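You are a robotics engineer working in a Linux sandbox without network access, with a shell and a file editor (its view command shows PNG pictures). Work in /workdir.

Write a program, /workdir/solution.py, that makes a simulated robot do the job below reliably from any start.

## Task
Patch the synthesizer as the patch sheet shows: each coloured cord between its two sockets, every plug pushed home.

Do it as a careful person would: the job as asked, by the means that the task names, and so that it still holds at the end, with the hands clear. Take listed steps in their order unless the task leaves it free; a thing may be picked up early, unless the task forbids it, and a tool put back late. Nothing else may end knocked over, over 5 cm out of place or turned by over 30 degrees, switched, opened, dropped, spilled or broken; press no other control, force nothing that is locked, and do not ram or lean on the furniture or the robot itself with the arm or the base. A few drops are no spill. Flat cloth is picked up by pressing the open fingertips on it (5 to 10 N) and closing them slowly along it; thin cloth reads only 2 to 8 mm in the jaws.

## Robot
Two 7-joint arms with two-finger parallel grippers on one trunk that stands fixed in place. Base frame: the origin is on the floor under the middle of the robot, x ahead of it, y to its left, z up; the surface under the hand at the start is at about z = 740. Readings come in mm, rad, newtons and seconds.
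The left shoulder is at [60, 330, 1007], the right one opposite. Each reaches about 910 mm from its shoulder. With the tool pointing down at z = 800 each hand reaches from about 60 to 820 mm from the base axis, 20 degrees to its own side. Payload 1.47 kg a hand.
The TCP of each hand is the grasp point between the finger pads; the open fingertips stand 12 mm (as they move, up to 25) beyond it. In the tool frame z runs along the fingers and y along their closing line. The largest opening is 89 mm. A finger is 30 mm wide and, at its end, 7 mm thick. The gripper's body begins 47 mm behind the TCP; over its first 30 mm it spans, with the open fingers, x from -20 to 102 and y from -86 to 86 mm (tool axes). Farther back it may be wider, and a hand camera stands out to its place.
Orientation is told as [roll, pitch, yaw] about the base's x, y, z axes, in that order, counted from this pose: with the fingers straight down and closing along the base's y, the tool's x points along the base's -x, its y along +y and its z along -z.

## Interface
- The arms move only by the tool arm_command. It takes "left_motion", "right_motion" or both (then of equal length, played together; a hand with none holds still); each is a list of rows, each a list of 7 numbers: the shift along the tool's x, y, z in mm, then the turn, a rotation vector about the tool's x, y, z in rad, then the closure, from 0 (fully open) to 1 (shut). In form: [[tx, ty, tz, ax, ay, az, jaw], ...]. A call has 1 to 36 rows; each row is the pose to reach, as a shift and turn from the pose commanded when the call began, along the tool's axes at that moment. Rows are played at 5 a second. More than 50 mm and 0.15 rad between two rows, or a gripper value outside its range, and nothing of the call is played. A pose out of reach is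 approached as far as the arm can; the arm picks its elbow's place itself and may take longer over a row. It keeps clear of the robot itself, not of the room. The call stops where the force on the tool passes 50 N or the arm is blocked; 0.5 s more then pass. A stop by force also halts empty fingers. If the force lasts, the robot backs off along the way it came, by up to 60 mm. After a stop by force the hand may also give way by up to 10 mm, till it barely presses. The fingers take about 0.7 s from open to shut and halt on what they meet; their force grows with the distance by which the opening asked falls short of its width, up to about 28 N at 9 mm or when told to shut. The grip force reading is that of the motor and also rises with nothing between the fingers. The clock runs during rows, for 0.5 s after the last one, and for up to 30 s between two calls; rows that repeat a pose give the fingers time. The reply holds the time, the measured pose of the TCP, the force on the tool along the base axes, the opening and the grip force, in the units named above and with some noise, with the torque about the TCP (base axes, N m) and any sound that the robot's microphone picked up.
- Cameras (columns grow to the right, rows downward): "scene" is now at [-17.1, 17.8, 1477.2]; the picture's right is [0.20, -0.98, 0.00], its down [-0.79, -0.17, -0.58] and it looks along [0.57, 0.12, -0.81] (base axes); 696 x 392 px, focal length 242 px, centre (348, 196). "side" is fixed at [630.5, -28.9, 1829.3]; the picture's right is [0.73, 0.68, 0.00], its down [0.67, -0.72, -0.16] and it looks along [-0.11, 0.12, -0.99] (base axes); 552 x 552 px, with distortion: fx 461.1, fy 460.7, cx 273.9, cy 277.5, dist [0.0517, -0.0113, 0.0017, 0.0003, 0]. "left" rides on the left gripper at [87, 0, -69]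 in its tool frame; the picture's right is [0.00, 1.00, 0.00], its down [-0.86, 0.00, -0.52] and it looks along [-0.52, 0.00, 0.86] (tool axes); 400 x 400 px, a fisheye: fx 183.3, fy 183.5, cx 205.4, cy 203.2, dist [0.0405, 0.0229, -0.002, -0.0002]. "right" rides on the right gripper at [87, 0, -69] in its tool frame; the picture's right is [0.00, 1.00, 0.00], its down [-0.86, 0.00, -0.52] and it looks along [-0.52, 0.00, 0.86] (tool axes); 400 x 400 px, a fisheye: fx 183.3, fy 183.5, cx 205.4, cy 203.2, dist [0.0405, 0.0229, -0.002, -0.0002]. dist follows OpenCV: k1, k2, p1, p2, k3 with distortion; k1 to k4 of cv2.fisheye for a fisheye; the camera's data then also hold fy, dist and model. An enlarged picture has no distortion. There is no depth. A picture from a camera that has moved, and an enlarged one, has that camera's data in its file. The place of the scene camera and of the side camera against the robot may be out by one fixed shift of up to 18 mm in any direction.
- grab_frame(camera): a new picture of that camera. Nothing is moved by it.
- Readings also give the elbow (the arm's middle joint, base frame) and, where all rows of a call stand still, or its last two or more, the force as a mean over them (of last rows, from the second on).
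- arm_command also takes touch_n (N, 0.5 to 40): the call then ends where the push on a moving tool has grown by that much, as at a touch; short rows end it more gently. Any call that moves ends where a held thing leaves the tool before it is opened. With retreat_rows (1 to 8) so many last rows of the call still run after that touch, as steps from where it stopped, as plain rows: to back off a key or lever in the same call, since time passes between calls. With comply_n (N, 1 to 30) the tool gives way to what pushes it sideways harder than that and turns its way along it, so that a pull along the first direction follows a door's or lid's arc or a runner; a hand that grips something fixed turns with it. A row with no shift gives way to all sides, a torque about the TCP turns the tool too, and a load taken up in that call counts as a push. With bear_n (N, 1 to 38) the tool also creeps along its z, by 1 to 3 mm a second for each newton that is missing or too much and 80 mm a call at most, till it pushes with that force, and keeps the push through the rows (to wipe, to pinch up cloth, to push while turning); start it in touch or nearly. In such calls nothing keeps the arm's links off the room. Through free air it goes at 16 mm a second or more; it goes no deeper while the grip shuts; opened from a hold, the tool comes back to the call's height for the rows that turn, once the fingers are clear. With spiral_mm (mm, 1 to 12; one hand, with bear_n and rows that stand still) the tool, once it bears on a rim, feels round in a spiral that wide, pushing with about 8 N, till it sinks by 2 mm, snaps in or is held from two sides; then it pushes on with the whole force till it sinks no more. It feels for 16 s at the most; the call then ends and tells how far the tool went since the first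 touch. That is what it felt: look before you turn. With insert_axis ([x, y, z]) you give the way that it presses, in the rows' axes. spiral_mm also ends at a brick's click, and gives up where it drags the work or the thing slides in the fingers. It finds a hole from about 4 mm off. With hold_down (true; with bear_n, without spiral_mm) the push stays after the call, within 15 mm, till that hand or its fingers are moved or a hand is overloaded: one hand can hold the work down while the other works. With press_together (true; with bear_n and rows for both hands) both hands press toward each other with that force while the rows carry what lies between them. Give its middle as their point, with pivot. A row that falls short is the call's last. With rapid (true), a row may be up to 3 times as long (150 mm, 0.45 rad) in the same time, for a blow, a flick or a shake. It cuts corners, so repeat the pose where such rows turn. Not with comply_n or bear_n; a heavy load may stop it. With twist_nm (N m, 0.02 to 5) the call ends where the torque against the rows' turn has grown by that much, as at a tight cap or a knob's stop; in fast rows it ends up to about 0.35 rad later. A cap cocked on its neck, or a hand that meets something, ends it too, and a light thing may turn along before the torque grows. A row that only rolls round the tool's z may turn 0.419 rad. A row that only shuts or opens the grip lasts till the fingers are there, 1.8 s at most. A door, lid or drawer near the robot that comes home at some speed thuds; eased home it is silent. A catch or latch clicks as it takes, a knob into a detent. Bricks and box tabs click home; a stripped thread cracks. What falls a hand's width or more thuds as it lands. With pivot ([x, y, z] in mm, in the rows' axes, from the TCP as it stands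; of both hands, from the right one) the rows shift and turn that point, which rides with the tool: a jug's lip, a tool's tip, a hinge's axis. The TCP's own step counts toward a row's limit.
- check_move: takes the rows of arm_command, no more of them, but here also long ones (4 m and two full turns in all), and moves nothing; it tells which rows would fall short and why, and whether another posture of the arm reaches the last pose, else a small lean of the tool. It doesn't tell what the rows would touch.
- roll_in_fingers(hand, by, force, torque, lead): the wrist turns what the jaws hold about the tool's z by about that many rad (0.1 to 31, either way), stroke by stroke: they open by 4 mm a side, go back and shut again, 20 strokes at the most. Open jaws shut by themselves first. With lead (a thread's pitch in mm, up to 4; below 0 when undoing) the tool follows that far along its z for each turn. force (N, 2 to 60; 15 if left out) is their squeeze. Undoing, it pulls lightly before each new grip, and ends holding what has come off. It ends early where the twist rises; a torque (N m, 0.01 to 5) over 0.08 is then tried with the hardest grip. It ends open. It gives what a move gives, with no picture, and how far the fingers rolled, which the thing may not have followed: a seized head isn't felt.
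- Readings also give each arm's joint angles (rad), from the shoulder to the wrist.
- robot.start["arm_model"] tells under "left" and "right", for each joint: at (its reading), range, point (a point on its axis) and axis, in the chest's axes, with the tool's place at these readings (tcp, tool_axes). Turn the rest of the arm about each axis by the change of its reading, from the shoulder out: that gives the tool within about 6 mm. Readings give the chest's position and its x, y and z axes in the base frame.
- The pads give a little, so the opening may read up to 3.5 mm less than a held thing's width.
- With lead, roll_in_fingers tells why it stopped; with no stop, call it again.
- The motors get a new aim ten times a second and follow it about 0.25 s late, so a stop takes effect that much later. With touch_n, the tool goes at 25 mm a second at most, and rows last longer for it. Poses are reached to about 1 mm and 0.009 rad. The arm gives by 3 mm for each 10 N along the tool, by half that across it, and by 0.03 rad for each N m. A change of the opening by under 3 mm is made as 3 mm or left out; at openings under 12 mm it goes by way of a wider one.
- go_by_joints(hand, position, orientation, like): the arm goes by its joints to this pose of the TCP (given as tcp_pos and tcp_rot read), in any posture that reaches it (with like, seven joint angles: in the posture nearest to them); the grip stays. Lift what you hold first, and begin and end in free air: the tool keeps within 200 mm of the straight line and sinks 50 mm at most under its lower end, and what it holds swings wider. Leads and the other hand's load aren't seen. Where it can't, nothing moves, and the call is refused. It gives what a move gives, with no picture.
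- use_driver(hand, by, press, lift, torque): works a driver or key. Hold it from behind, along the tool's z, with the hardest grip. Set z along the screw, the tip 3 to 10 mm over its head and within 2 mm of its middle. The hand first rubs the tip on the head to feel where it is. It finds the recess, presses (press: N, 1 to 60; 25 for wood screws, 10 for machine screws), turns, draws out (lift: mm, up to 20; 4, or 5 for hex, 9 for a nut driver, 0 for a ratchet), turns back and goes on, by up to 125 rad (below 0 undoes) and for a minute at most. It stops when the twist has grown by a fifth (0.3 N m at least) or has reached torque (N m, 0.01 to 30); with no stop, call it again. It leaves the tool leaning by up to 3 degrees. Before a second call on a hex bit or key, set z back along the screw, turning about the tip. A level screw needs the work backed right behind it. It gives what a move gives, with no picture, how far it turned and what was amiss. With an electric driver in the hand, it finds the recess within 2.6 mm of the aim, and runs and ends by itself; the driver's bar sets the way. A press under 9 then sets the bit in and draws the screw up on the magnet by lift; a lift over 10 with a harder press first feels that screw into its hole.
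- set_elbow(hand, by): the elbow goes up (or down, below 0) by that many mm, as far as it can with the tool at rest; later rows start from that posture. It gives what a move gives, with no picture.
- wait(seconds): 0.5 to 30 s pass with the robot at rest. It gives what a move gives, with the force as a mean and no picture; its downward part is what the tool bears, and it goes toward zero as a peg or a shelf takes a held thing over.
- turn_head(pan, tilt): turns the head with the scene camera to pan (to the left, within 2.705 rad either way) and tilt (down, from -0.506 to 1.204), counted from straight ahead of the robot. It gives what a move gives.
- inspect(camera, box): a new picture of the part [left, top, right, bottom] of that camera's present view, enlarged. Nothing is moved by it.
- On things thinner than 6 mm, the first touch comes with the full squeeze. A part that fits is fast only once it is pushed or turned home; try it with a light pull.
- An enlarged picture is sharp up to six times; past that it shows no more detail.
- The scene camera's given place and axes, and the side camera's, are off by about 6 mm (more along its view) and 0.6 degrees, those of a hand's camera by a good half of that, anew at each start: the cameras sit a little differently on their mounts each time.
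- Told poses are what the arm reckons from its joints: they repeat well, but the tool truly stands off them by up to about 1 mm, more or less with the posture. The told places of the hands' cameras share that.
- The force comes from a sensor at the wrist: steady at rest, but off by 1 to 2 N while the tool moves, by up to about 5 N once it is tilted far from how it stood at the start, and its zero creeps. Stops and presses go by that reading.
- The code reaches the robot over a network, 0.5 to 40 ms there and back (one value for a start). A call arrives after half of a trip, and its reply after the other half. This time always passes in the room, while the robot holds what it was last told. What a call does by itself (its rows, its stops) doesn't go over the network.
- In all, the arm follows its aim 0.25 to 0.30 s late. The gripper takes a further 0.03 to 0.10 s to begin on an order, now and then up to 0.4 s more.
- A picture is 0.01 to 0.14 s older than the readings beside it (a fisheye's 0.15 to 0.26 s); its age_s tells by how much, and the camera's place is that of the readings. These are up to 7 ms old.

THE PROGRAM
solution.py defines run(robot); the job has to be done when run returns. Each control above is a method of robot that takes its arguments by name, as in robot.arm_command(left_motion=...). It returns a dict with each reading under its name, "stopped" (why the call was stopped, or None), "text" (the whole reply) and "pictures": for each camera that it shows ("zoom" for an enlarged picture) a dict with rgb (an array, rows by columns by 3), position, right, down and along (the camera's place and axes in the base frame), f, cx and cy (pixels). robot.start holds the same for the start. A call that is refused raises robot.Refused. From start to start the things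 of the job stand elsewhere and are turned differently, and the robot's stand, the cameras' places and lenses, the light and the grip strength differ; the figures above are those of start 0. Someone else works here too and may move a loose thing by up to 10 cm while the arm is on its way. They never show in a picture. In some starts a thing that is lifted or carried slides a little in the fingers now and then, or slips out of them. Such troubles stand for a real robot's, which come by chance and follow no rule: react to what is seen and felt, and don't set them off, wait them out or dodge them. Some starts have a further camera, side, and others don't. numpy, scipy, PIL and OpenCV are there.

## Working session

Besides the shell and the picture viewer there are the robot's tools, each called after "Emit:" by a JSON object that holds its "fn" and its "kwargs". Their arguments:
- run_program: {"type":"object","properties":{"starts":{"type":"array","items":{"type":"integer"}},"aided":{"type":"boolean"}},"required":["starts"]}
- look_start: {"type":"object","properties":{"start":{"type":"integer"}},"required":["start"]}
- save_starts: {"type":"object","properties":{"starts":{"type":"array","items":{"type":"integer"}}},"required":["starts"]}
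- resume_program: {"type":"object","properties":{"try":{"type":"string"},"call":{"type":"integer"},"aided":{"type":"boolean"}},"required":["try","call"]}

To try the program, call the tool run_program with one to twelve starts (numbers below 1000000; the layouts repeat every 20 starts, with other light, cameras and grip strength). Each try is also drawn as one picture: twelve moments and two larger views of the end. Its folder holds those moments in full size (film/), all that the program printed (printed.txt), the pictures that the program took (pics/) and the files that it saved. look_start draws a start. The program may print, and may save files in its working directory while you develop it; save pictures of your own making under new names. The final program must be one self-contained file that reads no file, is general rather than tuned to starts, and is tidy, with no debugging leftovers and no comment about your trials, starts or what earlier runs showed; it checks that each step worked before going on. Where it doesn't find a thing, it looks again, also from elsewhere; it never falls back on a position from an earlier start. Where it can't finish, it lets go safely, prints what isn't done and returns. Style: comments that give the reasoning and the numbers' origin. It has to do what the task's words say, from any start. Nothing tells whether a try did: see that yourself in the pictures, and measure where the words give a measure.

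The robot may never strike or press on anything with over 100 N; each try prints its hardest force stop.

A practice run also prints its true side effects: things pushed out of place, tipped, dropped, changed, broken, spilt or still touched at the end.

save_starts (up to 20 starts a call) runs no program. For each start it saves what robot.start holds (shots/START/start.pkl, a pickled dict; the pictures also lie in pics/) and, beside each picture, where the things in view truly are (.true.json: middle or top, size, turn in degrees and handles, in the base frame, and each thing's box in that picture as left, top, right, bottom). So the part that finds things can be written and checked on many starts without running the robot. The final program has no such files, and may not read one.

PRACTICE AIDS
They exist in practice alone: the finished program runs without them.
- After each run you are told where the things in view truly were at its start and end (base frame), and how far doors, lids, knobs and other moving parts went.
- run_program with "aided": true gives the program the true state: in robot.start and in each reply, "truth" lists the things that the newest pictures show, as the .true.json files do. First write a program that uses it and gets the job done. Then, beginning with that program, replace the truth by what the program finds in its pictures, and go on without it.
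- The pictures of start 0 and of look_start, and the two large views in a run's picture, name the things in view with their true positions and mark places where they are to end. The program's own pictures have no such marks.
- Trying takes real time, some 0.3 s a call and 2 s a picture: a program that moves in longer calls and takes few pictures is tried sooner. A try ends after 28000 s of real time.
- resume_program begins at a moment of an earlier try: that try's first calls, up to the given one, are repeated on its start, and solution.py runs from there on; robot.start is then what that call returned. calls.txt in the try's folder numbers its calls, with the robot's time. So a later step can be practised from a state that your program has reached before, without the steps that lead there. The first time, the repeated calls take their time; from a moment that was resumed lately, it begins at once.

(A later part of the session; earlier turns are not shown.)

```bash
cd /workdir && cat dev/t50.py; cat src/60_plan.py; cat src/30_plugs.py
```

```text
import sys,glob,json,cv2,numpy as np
sys.path.insert(0,'/workdir/dev')
from t22 import *
def views(run):
    out=[]
    for f in sorted(glob.glob(f'/workdir/runs/{run}/pics/*_zoom.json'))[:9]:
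        j=json.load(open(f)); 
        try: j['rgb']=cv2.imread(f[:-5]+'.png')[...,::-1]
        except Exception: return None
        out.append(View(j,np.array(j['position']),np.column_stack([j['right'],j['down'],j['along']])))
    return out
if __name__=='__main__':
  for run in sys.argv[1:]:
    V=views(run)
    if not V: continue
    m=np.array([620,-40,790.]); panel=find_panel(V[0],m,220,286)
    if not panel: print(run,'no panel'); continue
    panel=find_panel(V[1],panel.middle,110,160) or panel
    face=print_map(V[1],face_grid(panel,0,2.0)); out=[]
    for v in V[2:]:
        if v.place[2]>1300: break
        seen,match=track_panel(v,panel,face,120,0.3); near,m2=track_panel(v,panel,face,30,0.1)
        out.append('(%.0f,%.0f|%.2f|%d  near %.0f,%.0f|%.2f|%d)'%(*(seen.middle-panel.middle)[:2],match,len(rings_in(v,seen)),*(near.middle-panel.middle)[:2],m2,len(rings_in(v,near))))
    print(run,*out)
# ---------------------------------------------------------------------------------------------------- planning

# The picker's 30 mm wide fingers cover the pin from 5 mm before the body on. Shut, they end 25.3 mm beyond the TCP.
# Their ends are rounded and ride over a pin that they take too high, so they go 10 mm under its axis, or to the table.
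PINCH, PINCH_DEPTH, FINGER_LENGTH = 25.0, 15.0, 25.3
# The setter holds the body's back 20 mm, which keeps its fingertips 10 mm off the panel and leaves the cord 40 mm
# to bend out under the palm.
PAD_ON_PLUG, PAD_ON_TOOL = -14.0, 16.0
GRIP_LENGTH = PAD_ON_PLUG - BODY_BACK + FINGER_LENGTH - PAD_ON_TOOL
TETHER = 190.0   # how far apart two plugs' tails may be, 25 mm up the cord each: 267 mm of cord, less 25 to spare
DANGLE_Z = 1060.0  # with one plug this high the other hangs free
NO_WAY = 40.0    # a cost from which on a move is not tried
DETOUR = 15.0    # the cost of laying a plug down elsewhere first


def worse(value, good, bad):
    """A cost that is 0 up to good and grows as a square, to NO_WAY at bad."""
    return NO_WAY * np.maximum(0, (value - good) / (bad - good)) ** 2


def pinch_pose(plug, facing, lean, floor):
    """The picker's pose on a lying plug's pin. Its camera is on the cord's side for facing = 1, on the tip's for -1;
    its top leans toward the tip by lean."""
    ahead = heading(azimuth(plug.axis))
    down = -np.multiply.outer(np.cos(lean), UP) - np.multiply.outer(np.sin(lean), ahead)
    pose = Pose(plug.at(PINCH) - PINCH_DEPTH * down, axes(down, -np.multiply.outer(facing, ahead)))
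    corner = pose.place[..., 2] - FINGER_LENGTH * np.cos(lean) - 15 * np.abs(np.sin(lean))
    return pose + np.multiply.outer(np.maximum(0, floor - corner), UP)


def viewpoints(grasp, facing):
    """Two poses from which the picker's camera looks steeply down on the plug's body, past its own fingers."""
    return [grasp.shifted(np.multiply.outer(facing - 1, [35, 0, 0]) + [0, aside, -65]) for aside in (35, -35)]


def pinched(tool, plug, roll):
    """The plug's pose in the picker's axes once the jaws have centred it. A plug's z points to its tip; its x is the
    side that the setter's camera will be on, here so far round the plug from the picker's y."""
    middle, axis = tool.inverse().point(plug.middle), plug.axis @ tool.axes
    return Pose(middle * [1, 0, 1], axes(axis * [1, 0, 1], np.array([0, 1, 0])) @ turn(np.multiply.outer(roll, UP)))


def grip_pose(lean):
    """The setter's pose in the plug's axes. Leaning toward the shoulder gives 270 mm more reach a radian."""
    return Pose(PAD_ON_PLUG * UP, turn(np.multiply.outer(lean, [0, 1, 0]))).shifted(-PAD_ON_TOOL * UP)


def upright(socket, height, yaw):
    """The pose of a plug whose tip is so high over a socket."""
    return Pose(socket + (height + TIP) * UP, axes(-UP, heading(yaw)))


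def approach(plug_pose, lean):
    """The setter's way onto a plug, from the upper side so that the cord is brushed down: wait, look, near, hold."""
    offsets = [55, 0, -100], [25, 0, -45], [8, 0, -8], [0, 0, 0]
    return [plug_pose.shifted(offset) @ grip_pose(lean) for offset in offsets]


def withdrawal(tool):
    """The picker's way off a plug that it has handed over."""
    rise = np.multiply.outer(np.maximum(0, 1000 - tool.place[..., 2]), UP)
    return [tool.shifted(-70 * UP), tool.shifted(-120 * UP) + rise]


def plug_yaw(pose):
    """The heading of a plug's x once its tip is tilted straight down."""
    return azimuth(pose.x + pose.x[..., 2:] / (1 - pose.z[..., 2:]) * pose.z)


def dome(radius, top):
    """How high a plug's tip is carried at that distance from its cord's fast end: as high as the cord allows, for
    finished loops stand up to 110 mm over the panel, and a pin that drags one along pinches it."""
    return np.clip(np.sqrt(np.maximum((TETHER - 10) ** 2 - radius ** 2, 0)) - 30, 60, top)


def roundabout(lying, meeting, goal, anchor, top):
    """The poses by which a plug goes from the hand-over to its socket while its cord is fast at anchor, and the twist
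    that the cord has then. It goes round the anchor in the sense in which it turns itself: the other way round, its
    cord would wind about the pin and keep it from going home."""
    first, start, end = (azimuth(pose.place - anchor) for pose in (lying, meeting, goal))
    spin = wrap(plug_yaw(goal) - plug_yaw(meeting))
    arc = wrap(plug_yaw(meeting) - start) + spin - wrap(plug_yaw(goal) - end)
    vias = []
    for share in (0.15, 0.45, 0.75):
        radius = np.clip((1 - share) * span(meeting.place - anchor) + share * span(goal.place - anchor), 70, 160)
        place = anchor + radius[:, None] * heading(start + share * arc)
        place[:, 2] = PANEL_Z + TIP + dome(radius, top)
        vias.append(Pose(place, meeting.toward(goal, share).axes))
    # A flat arch that is swung round one foot turns its other foot twice as far.
    twist = (wrap(azimuth(lying.z) - first) + wrap(plug_yaw(meeting) - plug_yaw(lying)) + spin
             - 2 * (wrap(start - first) + arc))
    return vias, twist


@functools.cache
def parking(arm, hand):
    """The posture in which a hand is out of the head camera's way and of the other hand's."""
    return arm.posture(Pose([340, 430 * SIDE[hand], 1080], axes(-UP, heading(0.0))))[0]


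class Planner:
    """Chooses among many ways of doing each step by following them all with the arms' models."""

    def __init__(self, arms, room):
        self.arms, self.room = arms, room
        self.parked = {hand: arms[hand].balls(parking(arms[hand], hand)) for hand in HANDS}
        self.random, self.whim = np.random.default_rng(0), 0.0

    def varied(self, cost):
        """The costs, shuffled a little for a step that has failed, so that it is not done the same way again."""
        return cost + self.whim * self.random.random(np.shape(cost))

    def reach(self, hand, points):
        return span(points - self.arms[hand].shoulder)

    def raised(self, hand, pose, z):
        """The pose lifted to z and drawn in as far as the reach shrinks: 715 mm at z = 850, 610 at 1100."""
        out = pose.place - self.arms[hand].shoulder
        excess = np.maximum(0, span(out) - np.interp(z, (850, 1100), (690, 570)))
        return pose + (np.multiply.outer(z - pose.place[..., 2], UP) - excess[..., None] * heading(azimuth(out)))

    def cost(self, hand, q, miss):
        balls = self.arms[hand].balls(q)
        return (self.arms[hand].strain(q) + worse(miss, 0.002, 0.01) + self.room.crowding(balls)
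                + worse(gap(balls, self.parked[OTHER[hand]]), 20, -20))

    def follow(self, hand, poses, q=None):
        """Follow the poses from the postures q, or from the best for the first pose. Gives the postures at all the
        poses and the cost of the worst moment."""
        arm = self.arms[hand]
        q, miss = arm.posture(poses[0]) if q is None else (q, 0.0)
        postures, cost = [q], self.cost(hand, q, miss)
        for start, end in zip(poses, poses[1:]):
            count = int(np.ceil(start.stride(end, 80, 0.35) + 1e-6))
            for share in np.arange(1, count + 1) / count:
                pose = start.toward(end, share)
                q, miss = arm.solve(pose, np.broadcast_to(q, (*pose.place.shape[:-1], 7)), 4, 0.1)
                cost = np.maximum(cost, self.cost(hand, q, miss))
            postures.append(q)
        return postures, cost

    def picks(self, hand, plug, tethered):
        """The ways to pinch a plug and to lift it, the best for each way that the hand can face."""
        # Upright fingers reach deepest; they lean only for a steep plug, or for the sake of the arm.
        slope = -np.arcsin(plug.axis[2])
        facing, extra = choices((1.0, -1.0), (0.0, 0.1, -0.1, 0.2, -0.2))
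        lean = np.clip(slope - np.clip(slope, -0.22, 0.22) + extra, -0.35, 0.35)
        grasp = pinch_pose(plug, facing, lean, self.room.floor(plug.at(PINCH)))
        path = [self.raised(hand, grasp, 940.0), *viewpoints(grasp, facing), grasp]
        if tethered:
            path.append(grasp + 80 * UP)
        else:
            # The cord is drawn out from under whatever lies on it, then lifted till its other end hangs free, and
            # taken to the front along the case's side.
            panel = self.room.panel
            path.append(grasp + (30 * heading(azimuth(plug.axis)) + 45 * UP))
            path.append(self.raised(hand, grasp + -60 * panel.back, DANGLE_Z))
            behind = np.maximum(0, (path[-1].place - panel.middle) @ panel.back - CASE[0] + 140)
            path.append(path[-1] + -np.multiply.outer(behind, panel.back))
        postures, cost = self.follow(hand, path)
        cost = self.varied(cost + 10 * np.abs(extra) + 600 * np.maximum(0, extra) * np.clip(slope, 0, 0.2)
                           + (facing < 0) + worse(self.reach(hand, grasp.place), 600, 1100))
        best = {min(np.flatnonzero(facing == way), key=cost.__getitem__) for way in (1, -1)}
        return [Plan(cost=cost[i], picker=hand, facing=facing[i], above=postures[0][i], grasp=grasp[i],
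                     lift=[pose[i] for pose in path[4:]], lifted=postures[-1][i]) for i in best if cost[i] < NO_WAY]

    def landing(self, socket, partner, colour):
        """The heading from a socket in which the cord's other plug had best lie, and its cost. That plug has to be
        on free table, and a hand has to be able to pass it on from there to the partner socket."""
        room = self.room
        place, goal = room.panel.socket(*socket), room.panel.socket(*partner)
        ways = np.arange(36) * np.pi / 18
        line = place + np.multiply.outer([125, 160, 195, 230, 260], heading(ways))
        line[..., 2] = TABLE_Z
        # The farther that plug has to go round this one, the more the cord gets twisted.
        cost = (worse(np.abs(wrap(ways - azimuth(goal - place))), 2.0, 4.8) + np.cos(ways - room.panel.yaw) + 1
                + worse(room.panel.outside(line[0]), 80, -40) + worse(inside(room.table, line[3]), 60, -20)
                + worse(room.sheet.distance(line[3]), 200, 50) + worse(room.free(line[:2], colour).min(0), 30, -70)
                + worse(room.free(line[2:], colour).min(0), 60, -30))
        options = []
        for hand in HANDS:
            reach = self.reach(hand, line[2])
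            total = self.varied(cost + worse(reach, 600, 900) + worse(reach, 330, 150)
                                + worse(self.reach(OTHER[hand], goal), 690, 800))
            options.append((total.min(), hand, total.argmin()))
        best, back = (ways[min(options)[2]], 2 * NO_WAY), azimuth(place - goal)
        for total, hand, i in sorted(options):
            plug = Plug(colour, line[2, i] + BODY_R * UP, heading(ways[i]))
            for pick in self.picks(hand, plug, True) if total < best[1] else ():
                plan = total < best[1] and self.transfer(pick, plug, partner, room.anchor(socket), back)
                sequel = max(plan.cost - 10, 0) if plan else NO_WAY  # an easy hand-over costs up to 10
                best = min(best, (ways[i], total + sequel), key=lambda option: option[1])
        return best

    def insertions(self, hand, socket, cord_way, height):
        """The ways to hold a plug over and in a socket; its cord leaves the hand on the side away from the camera."""
        yaw, lean = choices(np.arange(18) * np.pi / 9, (0.0, 0.15, -0.15, 0.3, -0.3))
        place = self.room.panel.socket(*socket)
        path = [upright(place, h, yaw) @ grip_pose(lean) for h in (height, BODY_FRONT - TIP)]
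        postures, cost = self.follow(hand, path)
        cost = self.varied(cost + 8 * np.abs(lean) + worse(np.abs(wrap(yaw + np.pi - cord_way)), 0.5, 6.0))
        best = np.argsort(cost)[:12]
        best = best[cost[best] < NO_WAY]
        return yaw[best], lean[best], postures[0][best], cost[best]

    def extraction(self, socket):
        """The hand, yaw and lean with which to take hold of a standing plug."""
        colour = self.room.plugged.pop(socket)  # the fingers need not keep clear of this one
        options = [(cost, hand, yaw, lean) for hand in HANDS
                   for yaw, lean, _, cost in zip(*self.insertions(hand, socket, self.room.panel.yaw + np.pi, 60))]
        self.room.plugged[socket] = colour
        if not options:
            raise Trouble(f"no hand reaches the standing {colour} plug")
        return min(options)[1:]

    def meetings(self, plug, anchor):
        """Poses of a plug for the hand-over, and their costs. It points down at a slant so that its cord hangs to
        one side. A cord that is fast at anchor has to lead there, without being swept through the standing plugs."""
        if anchor is None:
            x, y, way = choices((320, 380, 440, 500), (-220, -75, 75, 220), np.arange(12) * np.pi / 6)
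            places = np.column_stack([x, y, np.full(len(x), DANGLE_Z - 40)])
        else:
            radius, z, around, aside = choices((130, 170, 210), (860, 900), np.arange(18) * np.pi / 9, (-0.6, 0, 0.6))
            places, way = anchor + radius[:, None] * heading(around), around + aside
            places[:, 2] = z
        poses = Pose(places, axes(np.sin(0.6) * heading(way) - np.cos(0.6) * UP, UP))
        if anchor is None:  # should it slip, the cord has to fall on the table
            hanging = places - 60 * heading(way)
            cost = worse(self.room.panel.outside(hanging), 90, -30) + worse(inside(self.room.table, hanging), 150, -30)
        else:
            cost = (worse(np.linalg.norm(poses.point((TAIL - 25) * UP) - anchor, axis=1), TETHER - 15, TETHER + 15)
                    + worse(self.room.panel.outside(places), 70, -40) + 2 * np.abs(aside)
                    + worse(np.abs(wrap(around - azimuth(plug.middle - anchor))), 0.8, 3.0))
        return poses[cost < NO_WAY / 2], self.varied(cost[cost < NO_WAY / 2])

    def transfer(self, pick, plug, socket, anchor, cord_way):
        """The best way from a pick to a socket, or None. cord_way is the heading from the socket to the anchor, or
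        to where the other plug is to lie."""
        picker, setter = pick.picker, OTHER[pick.picker]
        place = self.room.panel.socket(*socket)
        top = np.interp(self.reach(setter, place), (665, 690), (120, 60))  # the reach shrinks with the height
        height = self.room.hurdle(socket, cord_way) if anchor is None else dome(span(place - anchor), top)
        yaw, lean, over, set_cost = self.insertions(setter, socket, cord_way, height)
        poses, cost = self.meetings(plug, anchor)
        if not len(yaw) or not len(cost):
            return None
        # Crossed exactly, the setter's knuckle would graze the picker's camera; 0.45 rad to either side clears it.
        index, roll = choices(np.arange(len(cost)), (0.45, -0.45, np.pi + 0.45, np.pi - 0.45))
        offer = poses[index] @ pinched(pick.grasp, plug, roll).inverse()
        # The picker turns by less than 2.4 rad and never holds the plug from below.
        keep = (np.linalg.norm(rotvec(pick.lift[-1].axes.T @ offer.axes), axis=1) < 2.4) & (offer.z[:, 2] < 0.45)
        if not keep.any():
            return None
        index, roll, offer = index[keep], roll[keep], offer[keep]
        (_, *offered), pick_cost = self.follow(picker, [pick.lift[-1], offer, *withdrawal(offer)], pick.lifted)
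        offered.append((offered[-1] + parking(self.arms[picker], picker)) / 2)
        # A wrist that reaches round to the setter's side would have to go home under the setter's arm.
        pick_cost = (pick_cost + cost[index] + np.linalg.norm(offer.place - pick.lift[-1].place, axis=1) / 400
                     + worse(-SIDE[picker] * offer.point(-250 * UP)[:, 1], 0, 220))

        m, s = choices(np.argsort(pick_cost)[:60], np.arange(len(yaw)))
        meeting, goal = poses[index[m]], upright(place, height, yaw[s])
        if anchor is None:  # the dangling plug touches down tip first 230 mm out, and topples as the hand goes on
            vias, twist = [upright(place + 280 * heading(cord_way), DANGLE_Z - 110 - PANEL_Z, yaw[s])], 0.0
        else:
            vias, twist = roundabout(pick.grasp @ pinched(pick.grasp, plug, roll[m]), meeting, goal, anchor, top)
        path = [pose @ grip_pose(lean[s]) for pose in (goal, *vias[::-1])] + approach(meeting, lean[s])[::-1]
        postures, carry_cost = self.follow(setter, path, over[s])
        taking = [self.arms[setter].balls(q) for q in postures[-4:]]
        giving = [self.arms[picker].balls(q[m]) for q in offered]
        apart = np.min([gap(balls, giving[0]) for balls in taking] + [gap(taking[0], balls) for balls in giving], 0)
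        total = (pick.cost + pick_cost[m] + set_cost[s] + carry_cost + worse(apart, 10, -4)
                 + np.linalg.norm(rotvec(flip(meeting.axes) @ goal.axes), axis=1) / 2 + worse(np.abs(twist), 2.6, 8.5))
        i = total.argmin()
        if total[i] > NO_WAY:
            return None
        twist = twist + 0 * total  # DBG
        return Plan(**{**vars(pick), "cost": total[i]}, plug=plug, socket=socket, roll=roll[m[i]], meeting=meeting[i],
                    twist=twist[i],  # DBG
                    wait=postures[-1][i], lean=lean[s[i]], yaw=yaw[s[i]], vias=[via[i] for via in vias], height=height,
                    top=top if anchor is None else height)

    def laying(self, hand, start, q, held, colour, socket, way):
        """The best way from the pose start to lay a held plug down, as poses, and its cost. A cord that is fast in
        a socket is laid from there toward the heading way; a free one is laid out in front of the case, toward the
        other hand."""
        room = self.room
        if socket is not None:
            aside, radius = choices((0, 0.3, -0.3, 0.6, -0.6), (190, 205))
            way = way + aside
            places = room.panel.socket(*socket) + radius[:, None] * heading(way)
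            cost = (5 * np.abs(aside) + (radius < 200) + worse(room.free(places, colour), 50, -70)
                    + worse(room.panel.outside(places), 70, -10))
        else:
            x, y, way = choices(np.arange(280, 561, 40), (-180, -90, 0, 90), -np.pi / 2 + np.arange(-3, 4) * 0.3)
            places, way = np.column_stack([x, y * SIDE[hand], x * 0]), way * SIDE[hand]
            line = places - np.multiply.outer(np.arange(-40, 380, 30), heading(way))
            cost = (worse(self.reach(OTHER[hand], places), 540, 760) + worse(room.free(line, colour).min(0), 40, -90)
                    + worse(inside(room.table, line).min(0), 70, 0) + worse(room.panel.outside(line).min(0), 70, 0))
        # The plug comes down as flat as the hand allows: a setter, whose z is the plug's, slants at 0.8 rad.
        slant = 0.8 * (held.z[2] > 0.7)
        lying = axes(np.cos(slant) * heading(way) - np.sin(slant) * UP, UP)
        lying = Pose(places * [1, 1, 0] + (TABLE_Z + BODY_R + 1 + TIP * np.sin(slant)) * UP, lying)
        down = min((lying @ Pose(0 * UP, turn(roll * UP)) @ held.inverse() for roll in np.arange(4) * np.pi / 2),
                   key=lambda tool: tool.z[0, 2] - 0.1 * tool.x[0, 2])
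        corner = down.place[:, 2] + FINGER_LENGTH * down.z[:, 2] - 15 * np.abs(down.x[:, 2])
        down = down + np.multiply.outer(np.maximum(0, TABLE_Z + 1.2 - corner), UP)
        path = [down + 70 * UP, down]
        if socket is None:
            path.insert(0, down + (-270 * heading(way) + (DANGLE_Z - TABLE_Z - 30) * UP))
        cost = cost + self.follow(hand, [start, *path], q)[1]
        return [pose[cost.argmin()] for pose in path], cost.min()


# ---------------------------------------------------------------------------------------------------- plugs

# Hue in degrees after white balance, and how far it may stray: about half the way to the next colour.
HUES = {"red": (3, 14), "orange": (30, 13), "yellow": (56, 16), "green": (132, 40), "blue": (215, 28),
        "purple": (271, 28)}
COLOURS = ("white", *HUES)


def balanced(view):
    """The picture without its colour cast: table, panel and sheet are grey, and fill most of it."""
    pixels = view.rgb[::4, ::4].reshape(-1, 3)
    top = pixels.max(1)
    grey = pixels[(pixels.min(1) > 0.68 * top) & (top > 40) & (top < 245)]
    cast = np.median(grey / grey.mean(1, keepdims=True), axis=0) if len(grey) > 100 else np.ones(3)
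    rgb = (view.rgb / cast).astype(np.float32)
    return np.where(view.rgb > 250, rgb.max(2, keepdims=True), rgb)  # a channel that is cut off stays the top one


def colour_map(view, colour):
    """How much each pixel shows a cord of that colour, from 0 to 1."""
    if colour not in view.maps:
        hue, saturation, value = cv2.split(cv2.cvtColor(balanced(view), cv2.COLOR_RGB2HSV))
        if colour == "white":  # twice as bright as the table, which is the picture's middle grey
            middle = value[(value > 35) & (value < 170)]
            table = np.median(middle) if middle.size else 100.0
            share = np.clip((value / table - 1.3) / 0.5, 0, 1) * np.clip((0.3 - saturation) / 0.1, 0, 1)
        else:  # cords have a saturation of 0.45 to 0.75
            stray = np.abs((hue - HUES[colour][0] + 180) % 360 - 180) / HUES[colour][1]
            share = np.clip((saturation * value / (value + 25) - 0.14) / 0.2, 0, 1) * np.clip(3.5 - 3 * stray, 0, 1)
        view.maps[colour] = share.astype(np.float32)
    return view.maps[colour]


class Plug:
    """A plug as seen: its middle, the way its tip points, and how well its outline fitted (1 at best)."""

    def __init__(self, colour, middle, axis, score=0.0):
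        self.colour, self.middle, self.axis, self.score = colour, np.asarray(middle, float), unit(axis), score

    def at(self, along):
        return self.middle + np.multiply.outer(along, self.axis)


def outline_score(view, share, colour, middles, directions, slack):
    """For many poses at once: the colour slack mm inside the body's outline minus that slack mm outside it."""
    sight = unit(middles - view.place)
    cosine = np.sum(sight * directions, 1, keepdims=True)
    side = unit(np.cross(directions, sight) + 1e-9)
    bulge = np.cross(side, directions) * -np.sign(cosine)  # where the front rim sticks out farthest in the picture
    lengthwise = slack / np.sqrt(np.maximum(1 - cosine ** 2, 0.2))
    inner, outer = [], []
    for along, sign in itertools.product(np.linspace(BODY_BACK + 3, BODY_FRONT - 3, 5), (1, -1)):
        inner.append(along * directions + sign * (BODY_R - slack) * side)
        outer.append(along * directions + sign * (BODY_R + slack) * side)
    # The strain relief hides the middle of the back rim; on the front one a bright pin would pass for white.
    front = (0.75, 0.85) if colour == "white" else (0.2, 0.5, 0.8)
    for end, way, places in ((BODY_FRONT, 1, front), (BODY_BACK, -1, (0.8,))):
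        for aside, sign in itertools.product(places, (1, -1)):
            rim = end * directions + BODY_R * (sign * aside * side + way * np.sqrt(1 - aside ** 2) * bulge)
            inner.append(rim - way * lengthwise * directions)
            outer.append(rim + way * lengthwise * directions)
    step = view.sample(share, middles + np.array(inner)) - view.sample(share, middles + np.array(outer))
    return step.mean(0)


def fit_plug(views, plug, shifts, tilts, rounds=(3.0, 3.0, 2.2, 2.2, 1.5, 1.5, 1.2, 1.0, 1.0, 1.0)):
    """The pose near plug whose outline fits the views best. shifts and tilts are the ways, each as long as its
    uncertainty, in which its middle and its axis are free. A cloud of poses is narrowed down round by round."""
    free = len(shifts) + len(tilts)
    random = np.random.default_rng(0)
    mean, spread = np.zeros(free), np.eye(free)
    body = plug.at((BODY_BACK + BODY_FRONT) / 2)

    def poses(cloud):
        directions = unit(plug.axis + cloud[:, len(shifts):] @ np.array(tilts))
        return body + cloud[:, :len(shifts)] @ np.array(shifts) - (BODY_BACK + BODY_FRONT) / 2 * directions, directions

    def scores(cloud, slack, soft):
        return np.mean([outline_score(v, blur(colour_map(v, plug.colour), soft / v.pixel_size(body)), plug.colour,
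                                      *poses(cloud), slack) for v in views], 0)

    for slack in rounds:
        cloud = random.multivariate_normal(mean, spread, 300 * free)
        best = cloud[np.argsort(scores(cloud, slack, 0.7 * slack))[-15 * free:]]
        mean, spread = best.mean(0), 2 * np.cov(best.T) + 1e-6 * np.eye(free)
    middle, axis = poses(mean[None])
    return Plug(plug.colour, middle[0], axis[0], float(scores(mean[None], 1.8, 0.3)[0]))


def cord_side(view, plug):
    """From -1 to 1: how surely the cord leaves the plug at the end that is taken for its back. The strain relief has
    the cord's colour and the pin has not; a pin may mirror something white, but nothing goes on from it."""
    along, aside = np.mgrid[-70:71, -40:41]
    side = unit(np.cross(plug.axis, plug.middle - view.place))
    share = view.sample(colour_map(view, plug.colour),
                        plug.at(along + (BODY_BACK + BODY_FRONT) / 2) + aside[..., None] * side)
    parts = ndimage.label((share > 0.4) & ((np.abs(along) > 17) | (np.abs(aside) > 10)))[0]

    def cord_at(out):
        stub = (np.abs(out - 21) < 4) & (np.abs(aside) < 3)
        joined = np.isin(parts, parts[stub & (parts > 0)]) & ((out > 50) | (np.abs(aside) > 6))
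        return (share[stub].mean() + min(joined.sum() / 80, 1)) / 2

    return float(cord_at(-along) - cord_at(along))


def plugs_in(view, colour, grid, allowed):
    """The plugs that lie level at the allowed points of a 1 mm grid, the clearest first."""
    share = colour_map(view, colour)
    # A cord alone fills half of a 12 mm disc, a plug all of it; what also fills a wide ring is something bigger.
    thick, around = (cv2.filter2D(view.sample(share, grid), -1, annulus(*radii)) for radii in ((-1, 6), (10, 16)))
    thick *= allowed & (around < 0.55)
    soft = blur(share, 1.5 / view.pixel_size(grid[0, 0]))
    found = []
    while thick.max() > 0.72 and len(found) < 12:
        peak = grid[np.unravel_index(thick.argmax(), thick.shape)]
        near = np.linalg.norm(grid - peak, axis=2)
        spots = grid[(near < 14) & (thick > thick.max() - 0.12)][::3]
        ways = np.array([heading(a) for a in np.arange(36) * np.pi / 18])
        directions = np.tile(ways, (len(spots), 1))
        middles = np.repeat(spots, len(ways), 0) - (BODY_BACK + BODY_FRONT) / 2 * directions
        best = outline_score(view, soft, colour, middles, directions, 2.5).argmax()
        plug = Plug(colour, middles[best], directions[best])
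        if cord_side(view, plug) < 0:
            plug = Plug(colour, plug.at(BODY_BACK + BODY_FRONT), -plug.axis)
        plug = fit_plug([view], plug, 2 * np.eye(3)[:2], [0.1 * np.cross(UP, plug.axis)], (2.2, 1.5, 1.5, 1.2, 1.2))
        thick[(near < 6) | (distance_to_segment(grid, *plug.at([BODY_BACK - 5, BODY_FRONT])) < 10)] = 0
        found.append(plug)
    return sorted((p for p in found if p.score > 0.5 and cord_side(view, p) > 0.15), key=lambda p: -p.score)


def vacant(view, colour, socket):
    """Whether a socket has lost its plug. Crossing cords hide 0.7 of a plug at the most. A white plug cannot be told
    from the panel, but it hides the socket's ring."""
    if colour == "white":
        return ring_centre(view, socket) is not None
    side = unit(np.cross(UP, socket - view.place))
    body = socket + np.outer(np.arange(4, 26, 3), UP)[:, None] + np.outer([-4, 0, 4], side)
    return view.sample(colour_map(view, colour), body).mean() < 0.15
```

```bash
cd /workdir && ls runs | grep -c . ; for r in runs/054_start*; do echo $r $(grep -c ' pull ' $r/log.txt) AGAIN $(grep -c AGAIN $r/log.txt) TROUBLE $(grep -c TROUBLE $r/log.txt) shove $(grep -c ' shove ' $r/log.txt) $(tail -1 $r/log.txt | cut -c1-7); done; grep -h ' pull ' runs/054_*/log.txt | awk '{print $3,$4,$5}' | sort -k2 -n | tail -25
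```

```text
180
runs/054_start104 14 AGAIN 0 TROUBLE 0 shove 1 1544.5
runs/054_start105 14 AGAIN 0 TROUBLE 0 shove 1 1457.0
runs/054_start108 15 AGAIN 5 TROUBLE 0 shove 7 2120.2
runs/054_start109 14 AGAIN 0 TROUBLE 0 shove 4 1693.5
runs/054_start139 0 AGAIN 0 TROUBLE 32 shove 0 1024.5
runs/054_start72 14 AGAIN 1 TROUBLE 0 shove 6 1755.2
runs/054_start73 14 AGAIN 1 TROUBLE 0 shove 3 1703.5
runs/054_start74 16 AGAIN 9 TROUBLE 12 shove 6 3851.3
runs/054_start75 14 AGAIN 0 TROUBLE 0 shove 2 1602.2
runs/054_start76 14 AGAIN 2 TROUBLE 0 shove 4 1785.3
runs/054_start97 14 AGAIN 1 TROUBLE 0 shove 1 1575.3
runs/054_start98 14 AGAIN 6 TROUBLE 0 shove 8 2398.2
8.78 0.13 -1.5
1.29 0.14 -1.9
32.06 0.14 -1.8
8.08 0.14 -4.5
8.19 0.14 -1.5
30.75 0.15 -2.5
35.29 0.15 -1.8
8.2 0.15 -1.8
30.65 0.18 -2.1
29.79 0.19 -1.8
29.86 0.19 -2.0
30.26 0.19 -4.7
30.85 0.2 -2.6
8.44 0.2 -2.9
30.61 0.21 -2.1
30.2 0.25 -3.0
30.27 0.28 -3.9
29.95 0.3 -2.3
8.7 0.3 -2.2
31.56 0.31 -1.5
29.6 0.51 -4.4
32.25 0.58 -2.7
32.09 0.7 -3.1
27.24 0.95 -3.0
33.79 1.16 -2.8
```

```bash
cd /workdir && for s in 98 108; do echo == $s; grep -n -E 'plan|PLAN|pull|shove|AGAIN| in |regrip|note|feel' runs/054_start$s/log.txt | awk '/PLAN blue \(2, 2\)/{f=1} f{print} /PLAN blue \(0, 3\)/{if(f)exit}' | cut -c1-170 | head -50; done; grep -n ' pull ' runs/054_*/log.txt | awk '$(NF-1)>0.45'
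```

```text
== 98
361: 927.6 PLAN blue (2, 2) left c61.8 f1
363: 936.7 plan (2, 2) c8.4 [ 0.09  0.05 -1.  ] [ 380.   75. 1020.] 150.0 0.45 0.0 40.0 30.0 tw 0.0
364: 942.1 down stopped in row 7  [-0.39 -0.01  0.13] [2.1 0.7 1.3]
373:1002.8 feel 0 0 stopped in row 9  4.27 [-0.2 -0.5 -0.7]
382:1014.4    note ['heard: snap']
394:1027.2 pull 32.25 0.58 -2.7
395:1027.2 in 31.67 [-1.8  0.3 -3.4] None
399:1039.0 PLAN blue (0, 3) left c62.1 f1
== 108
581:1437.8 PLAN blue (2, 2) left c61.1 f1
583:1447.3 plan (2, 2) c6.9 [ 0. -0. -1.] [ 380.  -75. 1020.] 150.0 -0.45 0.0 20.0 30.0 tw 0.0
584:1452.9 down stopped in row 7  [ 0.07 -0.37  0.8 ] [ 0.9 -1.   0. ]
593:1520.8 feel 0 0 None 9.5 [-1.3  0.6  2.2]
600:1528.6    note ['heard: snap']
612:1541.6 pull 29.6 0.51 -4.4
613:1541.6 in 29.09 [-0.3  1.7 -3.4] None
617:1553.1 PLAN blue (0, 3) left c64.1 f1
runs/054_start108/log.txt:109: 344.7 pull 33.79 1.16 -2.8
runs/054_start108/log.txt:612:1541.6 pull 29.6 0.51 -4.4
runs/054_start108/log.txt:771:1999.7 pull 27.24 0.95 -3.0
runs/054_start98/log.txt:131: 368.9 pull 32.09 0.7 -3.1
runs/054_start98/log.txt:394:1027.2 pull 32.25 0.58 -2.7
```

```bash
cd /workdir && sed -n 369,398p runs/054_start98/log.txt | cut -c1-150; echo; sed -n 589,616p runs/054_start108/log.txt| cut -c1-150; echo; sed -n 85,135p runs/054_start108/log.txt | cut -c1-150; echo; sed -n 745,775p runs/054_start108/log.txt | cut -c1-150; echo; sed -n 105,135p runs/054_start98/log.txt | cut -c1-150
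```

```text
 997.0 hover 13.5 [-0.3 -0.1 -0.7] [ 0.46  0.56  0.09  1.52 -0.06  1.07 -0.13]
 997.0 track 0.64 0.0
 999.0 ring [ 0.22 -0.28 -0.  ]
1000.5 aligned [-0.1  0.  -0.7] None
1002.8 feel 0 0 stopped in row 9  4.27 [-0.2 -0.5 -0.7]
1004.8   nudge 4.0 7.87 [-0.2 -2.1  0. ]
1006.1   nudge 4.0 11.07 [-0.2 -1.6  0.5]
1007.3   nudge 4.0 13.57 [-0.7 -1.4  2.8]
1008.5   nudge 4.0 16.97 [-0.5 -0.6  3. ]
1009.7   nudge 4.0 19.86 [-1.9 -1.3  5.2]
1010.9   nudge 4.0 21.16 [-1.9 -1.8  8.6]
1012.0   nudge 4.0 24.35 [-0.1 -0.6  8.9]
1013.2   nudge 4.0 27.85 [-0.4 -0.6  9.1]
1014.4    note ['heard: snap']
1014.4   nudge 4.0 32.05 [-0.4 -0.7  9.3]
1015.6   nudge 4.0 32.25 [-3.6 -2.7 15.6]
1016.8   nudge 2.64 32.25 [-3.5 -2.4 19.1]
1018.1   nudge -7.0 32.24 [4.8 3.2 6.6]
1019.3   nudge -3.3 32.25 [3.4 1.7 2.6]
1020.5   nudge -1.3 32.26 [2.1 1.5 2.3]
1021.7   nudge -1.15 32.26 [0.5 1.7 2.7]
1022.9   nudge -1.35 32.26 [1.2 2.7 1.3]
1024.0   nudge -0.8 32.26 [1.1 1.3 0.4]
1026.0   nudge -0.8 32.27 [ 1.4  0.9 -1. ]
1027.2   nudge -0.8 31.67 [-1.7  0.3 -2.7]
1027.2 pull 32.25 0.58 -2.7
1027.2 in 31.67 [-1.8  0.3 -3.4] None
1039.0 ---- call 564
1039.0 track 0.69 3.13
1039.0 scan b(385,-56,171|0.85)

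1515.0 hover 13.6 [-1.4  0.5  0.9] [ 0.24  0.41  0.31  1.76 -0.15  0.98  0.26]
1515.0 track 0.62 0.0
1516.9 ring [ 0.04 -0.21  0.  ]
1518.3 aligned [-1.1  1.3  1. ] None
1520.8 feel 0 0 None 9.5 [-1.3  0.6  2.2]
1521.9   nudge 4.0 11.49 [-1.2 -1.2  4.3]
1523.0   nudge 4.0 15.6 [-1.  -0.2  3.1]
1524.2   nudge 4.0 17.5 [ 0.  -0.5  5.5]
1525.3   nudge 4.0 18.79 [-2.3 -1.4  9.8]
1526.4   nudge 4.0 22.5 [-0.8 -0.9 10.5]
1527.5   nudge 4.0 26.5 [-0.9 -0.6 10.5]
1528.6    note ['heard: snap']
1528.6   nudge 4.0 29.6 [-1.2 -0.7 11.5]
1529.8   nudge 4.0 29.6 [-2.8 -2.1 17.7]
1530.9   nudge 1.38 29.6 [-3.1 -1.2 18.9]
1532.2   nudge -7.0 29.6 [5.5 2.4 6.8]
1533.3   nudge -3.4 29.6 [3.2 1.8 2.4]
1534.5   nudge -1.2 29.6 [3.7 2.4 1.3]
1535.6   nudge -0.8 29.59 [1.  2.  1.9]
1536.7   nudge -0.95 29.59 [0.8 0.5 0.3]
1538.6   nudge -0.8 29.59 [ 0.9  0.2 -0.1]
1540.5   nudge -0.8 29.59 [-0.8  0.  -1.2]
1541.6   nudge -0.8 29.09 [ 0.8  0.4 -4.4]
1541.6 pull 29.6 0.51 -4.4
1541.6 in 29.09 [-0.3  1.7 -3.4] None
1553.1 ---- call 966
1553.1 track 0.69 2.0
1553.1 scan b(372,-142,-147|0.92)

 316.8 hover 13.2 [-0.3  0.1  0. ] [ 0.71  0.86 -0.    1.05  0.11  1.12 -0.73]
 316.8 track 0.72 0.0
 318.9 ring [0.29 0.48 0.05]
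 320.2 aligned [-0.3  0.1  0.1] None
 322.8 feel 0 0 None 9.64 [-0.1  0.3  0.3]
 323.9   nudge 4.0 13.84 [0.3 0.4 0.1]
 325.0   nudge 4.0 16.24 [-0.9  1.1  2.9]
 326.1   nudge 4.0 20.04 [-0.6  0.7  3. ]
 327.2   nudge 4.0 22.04 [-1.4  1.4  5.2]
 328.4   nudge 4.0 23.23 [-1.5  1.5  8. ]
 329.5   nudge 4.0 26.23 [-1.9  1.8  9. ]
 330.6   nudge 4.0 29.51 [0.  0.  8.4]
 331.7    note ['heard: snap']
 331.7   nudge 4.0 33.31 [-0.1  0.1  9.1]
 332.8   nudge 4.0 33.71 [-2.   1.9 13.5]
 334.0   nudge 3.9 33.81 [-4.5  4.1 18.6]
 335.1   nudge 0.84 33.79 [ 0.4 -0.4 17.5]
 336.4   nudge -7.0 33.78 [ 4.6 -4.2  8.2]
 337.5   nudge -4.1 33.8 [ 2.  -1.6  5.3]
 338.6   nudge -2.65 33.81 [ 1.7 -2.3  2.6]
 339.8   nudge -1.3 33.82 [ 2.1 -2.   2.7]
 340.9   nudge -1.35 33.73 [0.2 0.  2.8]
 342.8   nudge -1.4 33.73 [ 0.9 -0.6  0.2]
 344.7   nudge -0.8 32.64 [ 0.7 -0.5 -2.8]
 344.7 pull 33.79 1.16 -2.8
 352.1 shove 7.6 27.79 25.4 [-0.4 -0.1  1. ]
 353.2   nudge 4.0 27.78 [-2.8  2.1  6.6]
 354.3   nudge 4.0 27.87 [-2.7  2.1 10.6]
 355.5   nudge 4.0 28.86 [-1.4  0.8 12. ]
 356.6   nudge 4.0 28.85 [-3.8  3.1 17.1]
 357.7   nudge 4.0 28.83 [-2.   2.  20.3]
 358.8   nudge 2.22 28.82 [-3.1  3.  22.6]
 359.9   nudge 0.84 28.88 [-0.7  0.  22.2]
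 361.1   nudge 1.08 28.89 [-1.7  1.7 23.7]
 362.4   nudge -7.0 29.18 [ 5.1 -4.6 14.1]
 363.7   nudge -7.0 29.13 [ 3.9 -3.2  8.8]
 364.8   nudge -4.4 29.16 [ 2.8 -2.8  4.7]
 369.6 regrip 13.2 0.1
 370.7   nudge -4 29.16 [ 2.9 -2.3 -5.3]
 371.9   nudge -4 29.07 [ 3.3 -2.6 -8.7]
 373.0   nudge -4 23.19 [-1.3  1.9 -9.3]
 374.1    note ['heard: pop']
 374.1 stop left None [ 589.5 -147.1  848.2] [ 1.06 -1.66 12.4 ] [-3.3  1.9 -0.8]   [ 0.69  0.89  0.03  1.09  0.1   1.03 -0.74]
 374.1   nudge -4 6.76 [-3.   1.8 -0.9]
 375.2   nudge -4 5.65 [ 0.5 -1.5  0.1]
 376.3   nudge -4 2.36 [ 0.2 -0.6 -0.1]
 377.5   nudge -4 -1.54 [ 0.3 -0.4 -0.3]
 378.6   nudge -4 -4.24 [ 0.2 -0.2 -0.2]
 378.6 AGAIN
 381.9 stop left 2 [ 596.  -137.1  855.7] [-0.31  0.    8.71] [-0.1 -0.1  0.5]  row 8 (left hand): the force on the tool changed by as much as was as
 386.0 stop left 2 [ 580.1 -138.4  855.6] [0.09 0.09 8.61] [ 0.1 -0.2  0.6]  row 9 (left hand): the force on the tool changed by as much as was as

1964.2   nudge 4.0 20.16 [-2.4  1.9 14.7]
1965.4   nudge 4.0 24.65 [-1.3  0.3 13.4]
1966.5   nudge 4.0 26.85 [-1.2  0.5 16. ]
1967.6   nudge 3.6 27.25 [-3.2  2.  20.8]
1968.7   nudge 0.72 27.35 [-2.4  1.3 21.8]
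1969.9   nudge 0.12 27.35 [-0.8  0.8 21.3]
1971.0   nudge 0.42 27.35 [-0.8  0.8 21.3]
1972.1   nudge 0.42 27.44 [ 1.9 -1.2 20.2]
1973.4   nudge -7.0 27.44 [ 4.9 -3.4  9.9]
1974.8   nudge -4.95 27.45 [ 4.3 -3.4  3.5]
1982.1 shove 7.2 24.39 23.2 [0.  0.2 1.6]
1983.2   nudge 4.0 24.38 [-0.7  1.4  5.7]
1984.3   nudge 4.0 24.37 [-2.3  1.9 11.3]
1985.4    note ['heard: snap']
1985.4   nudge 4.0 25.96 [-2.8  3.  15.2]
1986.6   nudge 2.88 27.26 [-2.8  2.5 17. ]
1987.7   nudge 1.8 27.25 [-1.   1.1 17.8]
1988.8   nudge 1.32 27.24 [-1.3  0.4 20.3]
1990.1   nudge -7.0 27.25 [ 3.1 -2.2  9.9]
1991.5   nudge -4.95 27.16 [ 4.2 -2.8  3. ]
1992.6   nudge -1.5 27.18 [ 1.7 -1.6  1.7]
1993.7   nudge -0.85 27.18 [ 1.8 -1.6  1.8]
1994.8   nudge -0.9 27.19 [ 0.5 -0.4  1.5]
1995.9   nudge -0.8 27.09 [ 0.5 -0.4 -0.4]
1997.8   nudge -0.8 26.99 [ 1.2 -0.6 -1.1]
1999.7   nudge -0.8 26.29 [ 1.1 -0.8 -3. ]
1999.7 pull 27.24 0.95 -3.0
1999.7 in 26.29 [ 1.9 -1.3 -2.9] None
2010.3 ---- call 1189
2010.3 track 0.68 0.0
2010.3 scan y(371,9,-166|0.78)

 337.8   nudge 1.08 2.19 [-2.1 -1.2  7.1]
 338.9   nudge 0.54 2.19 [-0.3 -0.3  7.9]
 340.1   nudge 0.06 2.19 [-0.4 -0.2  7.8]
 341.3   nudge 0.12 2.19 [-0.4 -0.2  7.8]
 342.5   nudge -3.9 4.19 [-0.4  1.6  0.4]
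 343.6   nudge -4 -0.01 [ 0.1  0.1 -0.2]
 346.6 feel -3.5 0 None 9.59 [-0.1 -0.2 -0.2]
 347.8   nudge 4.0 11.99 [-1.3 -1.   3.2]
 349.0   nudge 4.0 13.79 [-1.1 -1.1  5.8]
 350.1   nudge 4.0 18.39 [-0.1 -0.9  5. ]
 351.3   nudge 4.0 19.99 [ 0.1 -0.2  7.8]
 352.5   nudge 4.0 22.49 [-0.8 -0.5 10.3]
 353.7   nudge 4.0 26.89 [-0.8 -0.4  9.8]
 354.9   nudge 4.0 30.09 [ 0.4 -0.4 10.4]
 356.1    note ['heard: snap']
 356.1   nudge 4.0 32.09 [-3.2 -1.4 14.3]
 357.2   nudge 3.42 32.09 [-2.1 -1.9 18. ]
 358.4   nudge 1.2 32.09 [-2.3 -0.9 19.1]
 359.8   nudge -7.0 32.08 [4.5 1.7 8.4]
 361.0   nudge -4.2 32.08 [7.  3.2 0.9]
 362.2   nudge -0.8 32.09 [ 0.5 -0.3  4.2]
 363.4   nudge -2.1 32.09 [2.3 1.5 1.3]
 364.5   nudge -0.8 32.09 [2.8 0.9 0.2]
 366.5   nudge -0.8 32.09 [1.7 0.8 0. ]
 367.7   nudge -0.8 32.09 [-1.3  0.5 -1.2]
 368.9   nudge -0.8 31.39 [-0.2 -1.3 -3.1]
 368.9 pull 32.09 0.7 -3.1
 368.9 in 31.39 [-0.5 -1.  -3.4] None
 380.7 ---- call 208
 380.7 track 0.71 5.05
 380.7 scan o(453,-75,-135|0.82)
```

```bash
cd /workdir && ls -d runs/04[6-9]* runs/05[0-3]*; grep -n ' pull ' runs/04[6-9]*/log.txt runs/05[0-3]*/log.txt; sed -n 715,745p runs/054_start108/log.txt | grep -E 'PLAN|plan'; grep -n PLAN runs/054_start108/log.txt | tail -4
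```

```text
runs/046_start88
runs/047_start88
runs/048_start88
runs/049_start88
runs/050_start88
runs/051_start88
runs/052_start88
runs/053_start88
runs/050_start88/log.txt:329:1126.1 pull 30.53 -0.03 -1.5
runs/053_start88/log.txt:84: 744.0 pull 31.43 -0.02 -2.3
1854.0 PLAN yellow (2, 1) right c68.6 f1
1862.9 plan (2, 1) c6.8 [ 0. -0. -1.] [ 440.   75. 1020.] -120.0 2.69 0.0 0.0 30.0 tw 0.0
689:1772.2 PLAN green (2, 3) right c68.1 f1
724:1854.0 PLAN yellow (2, 1) right c68.6 f1
776:2010.3 PLAN yellow (0, 4) left c70.0 f1
778:2029.2 PLAN yellow (0, 4) right c15.4 f1
```

```bash
cd /workdir; ls runs/054_start108
```

```text
calls.txt
film
film.png
log.txt
pics
printed.txt
solution.py
state_1014.pkl
state_1068.pkl
state_1114.pkl
state_1189.pkl
state_123.pkl
state_1247.pkl
state_22.pkl
state_271.pkl
state_595.pkl
state_666.pkl
state_716.pkl
state_769.pkl
state_77.pkl
state_913.pkl
state_966.pkl
```

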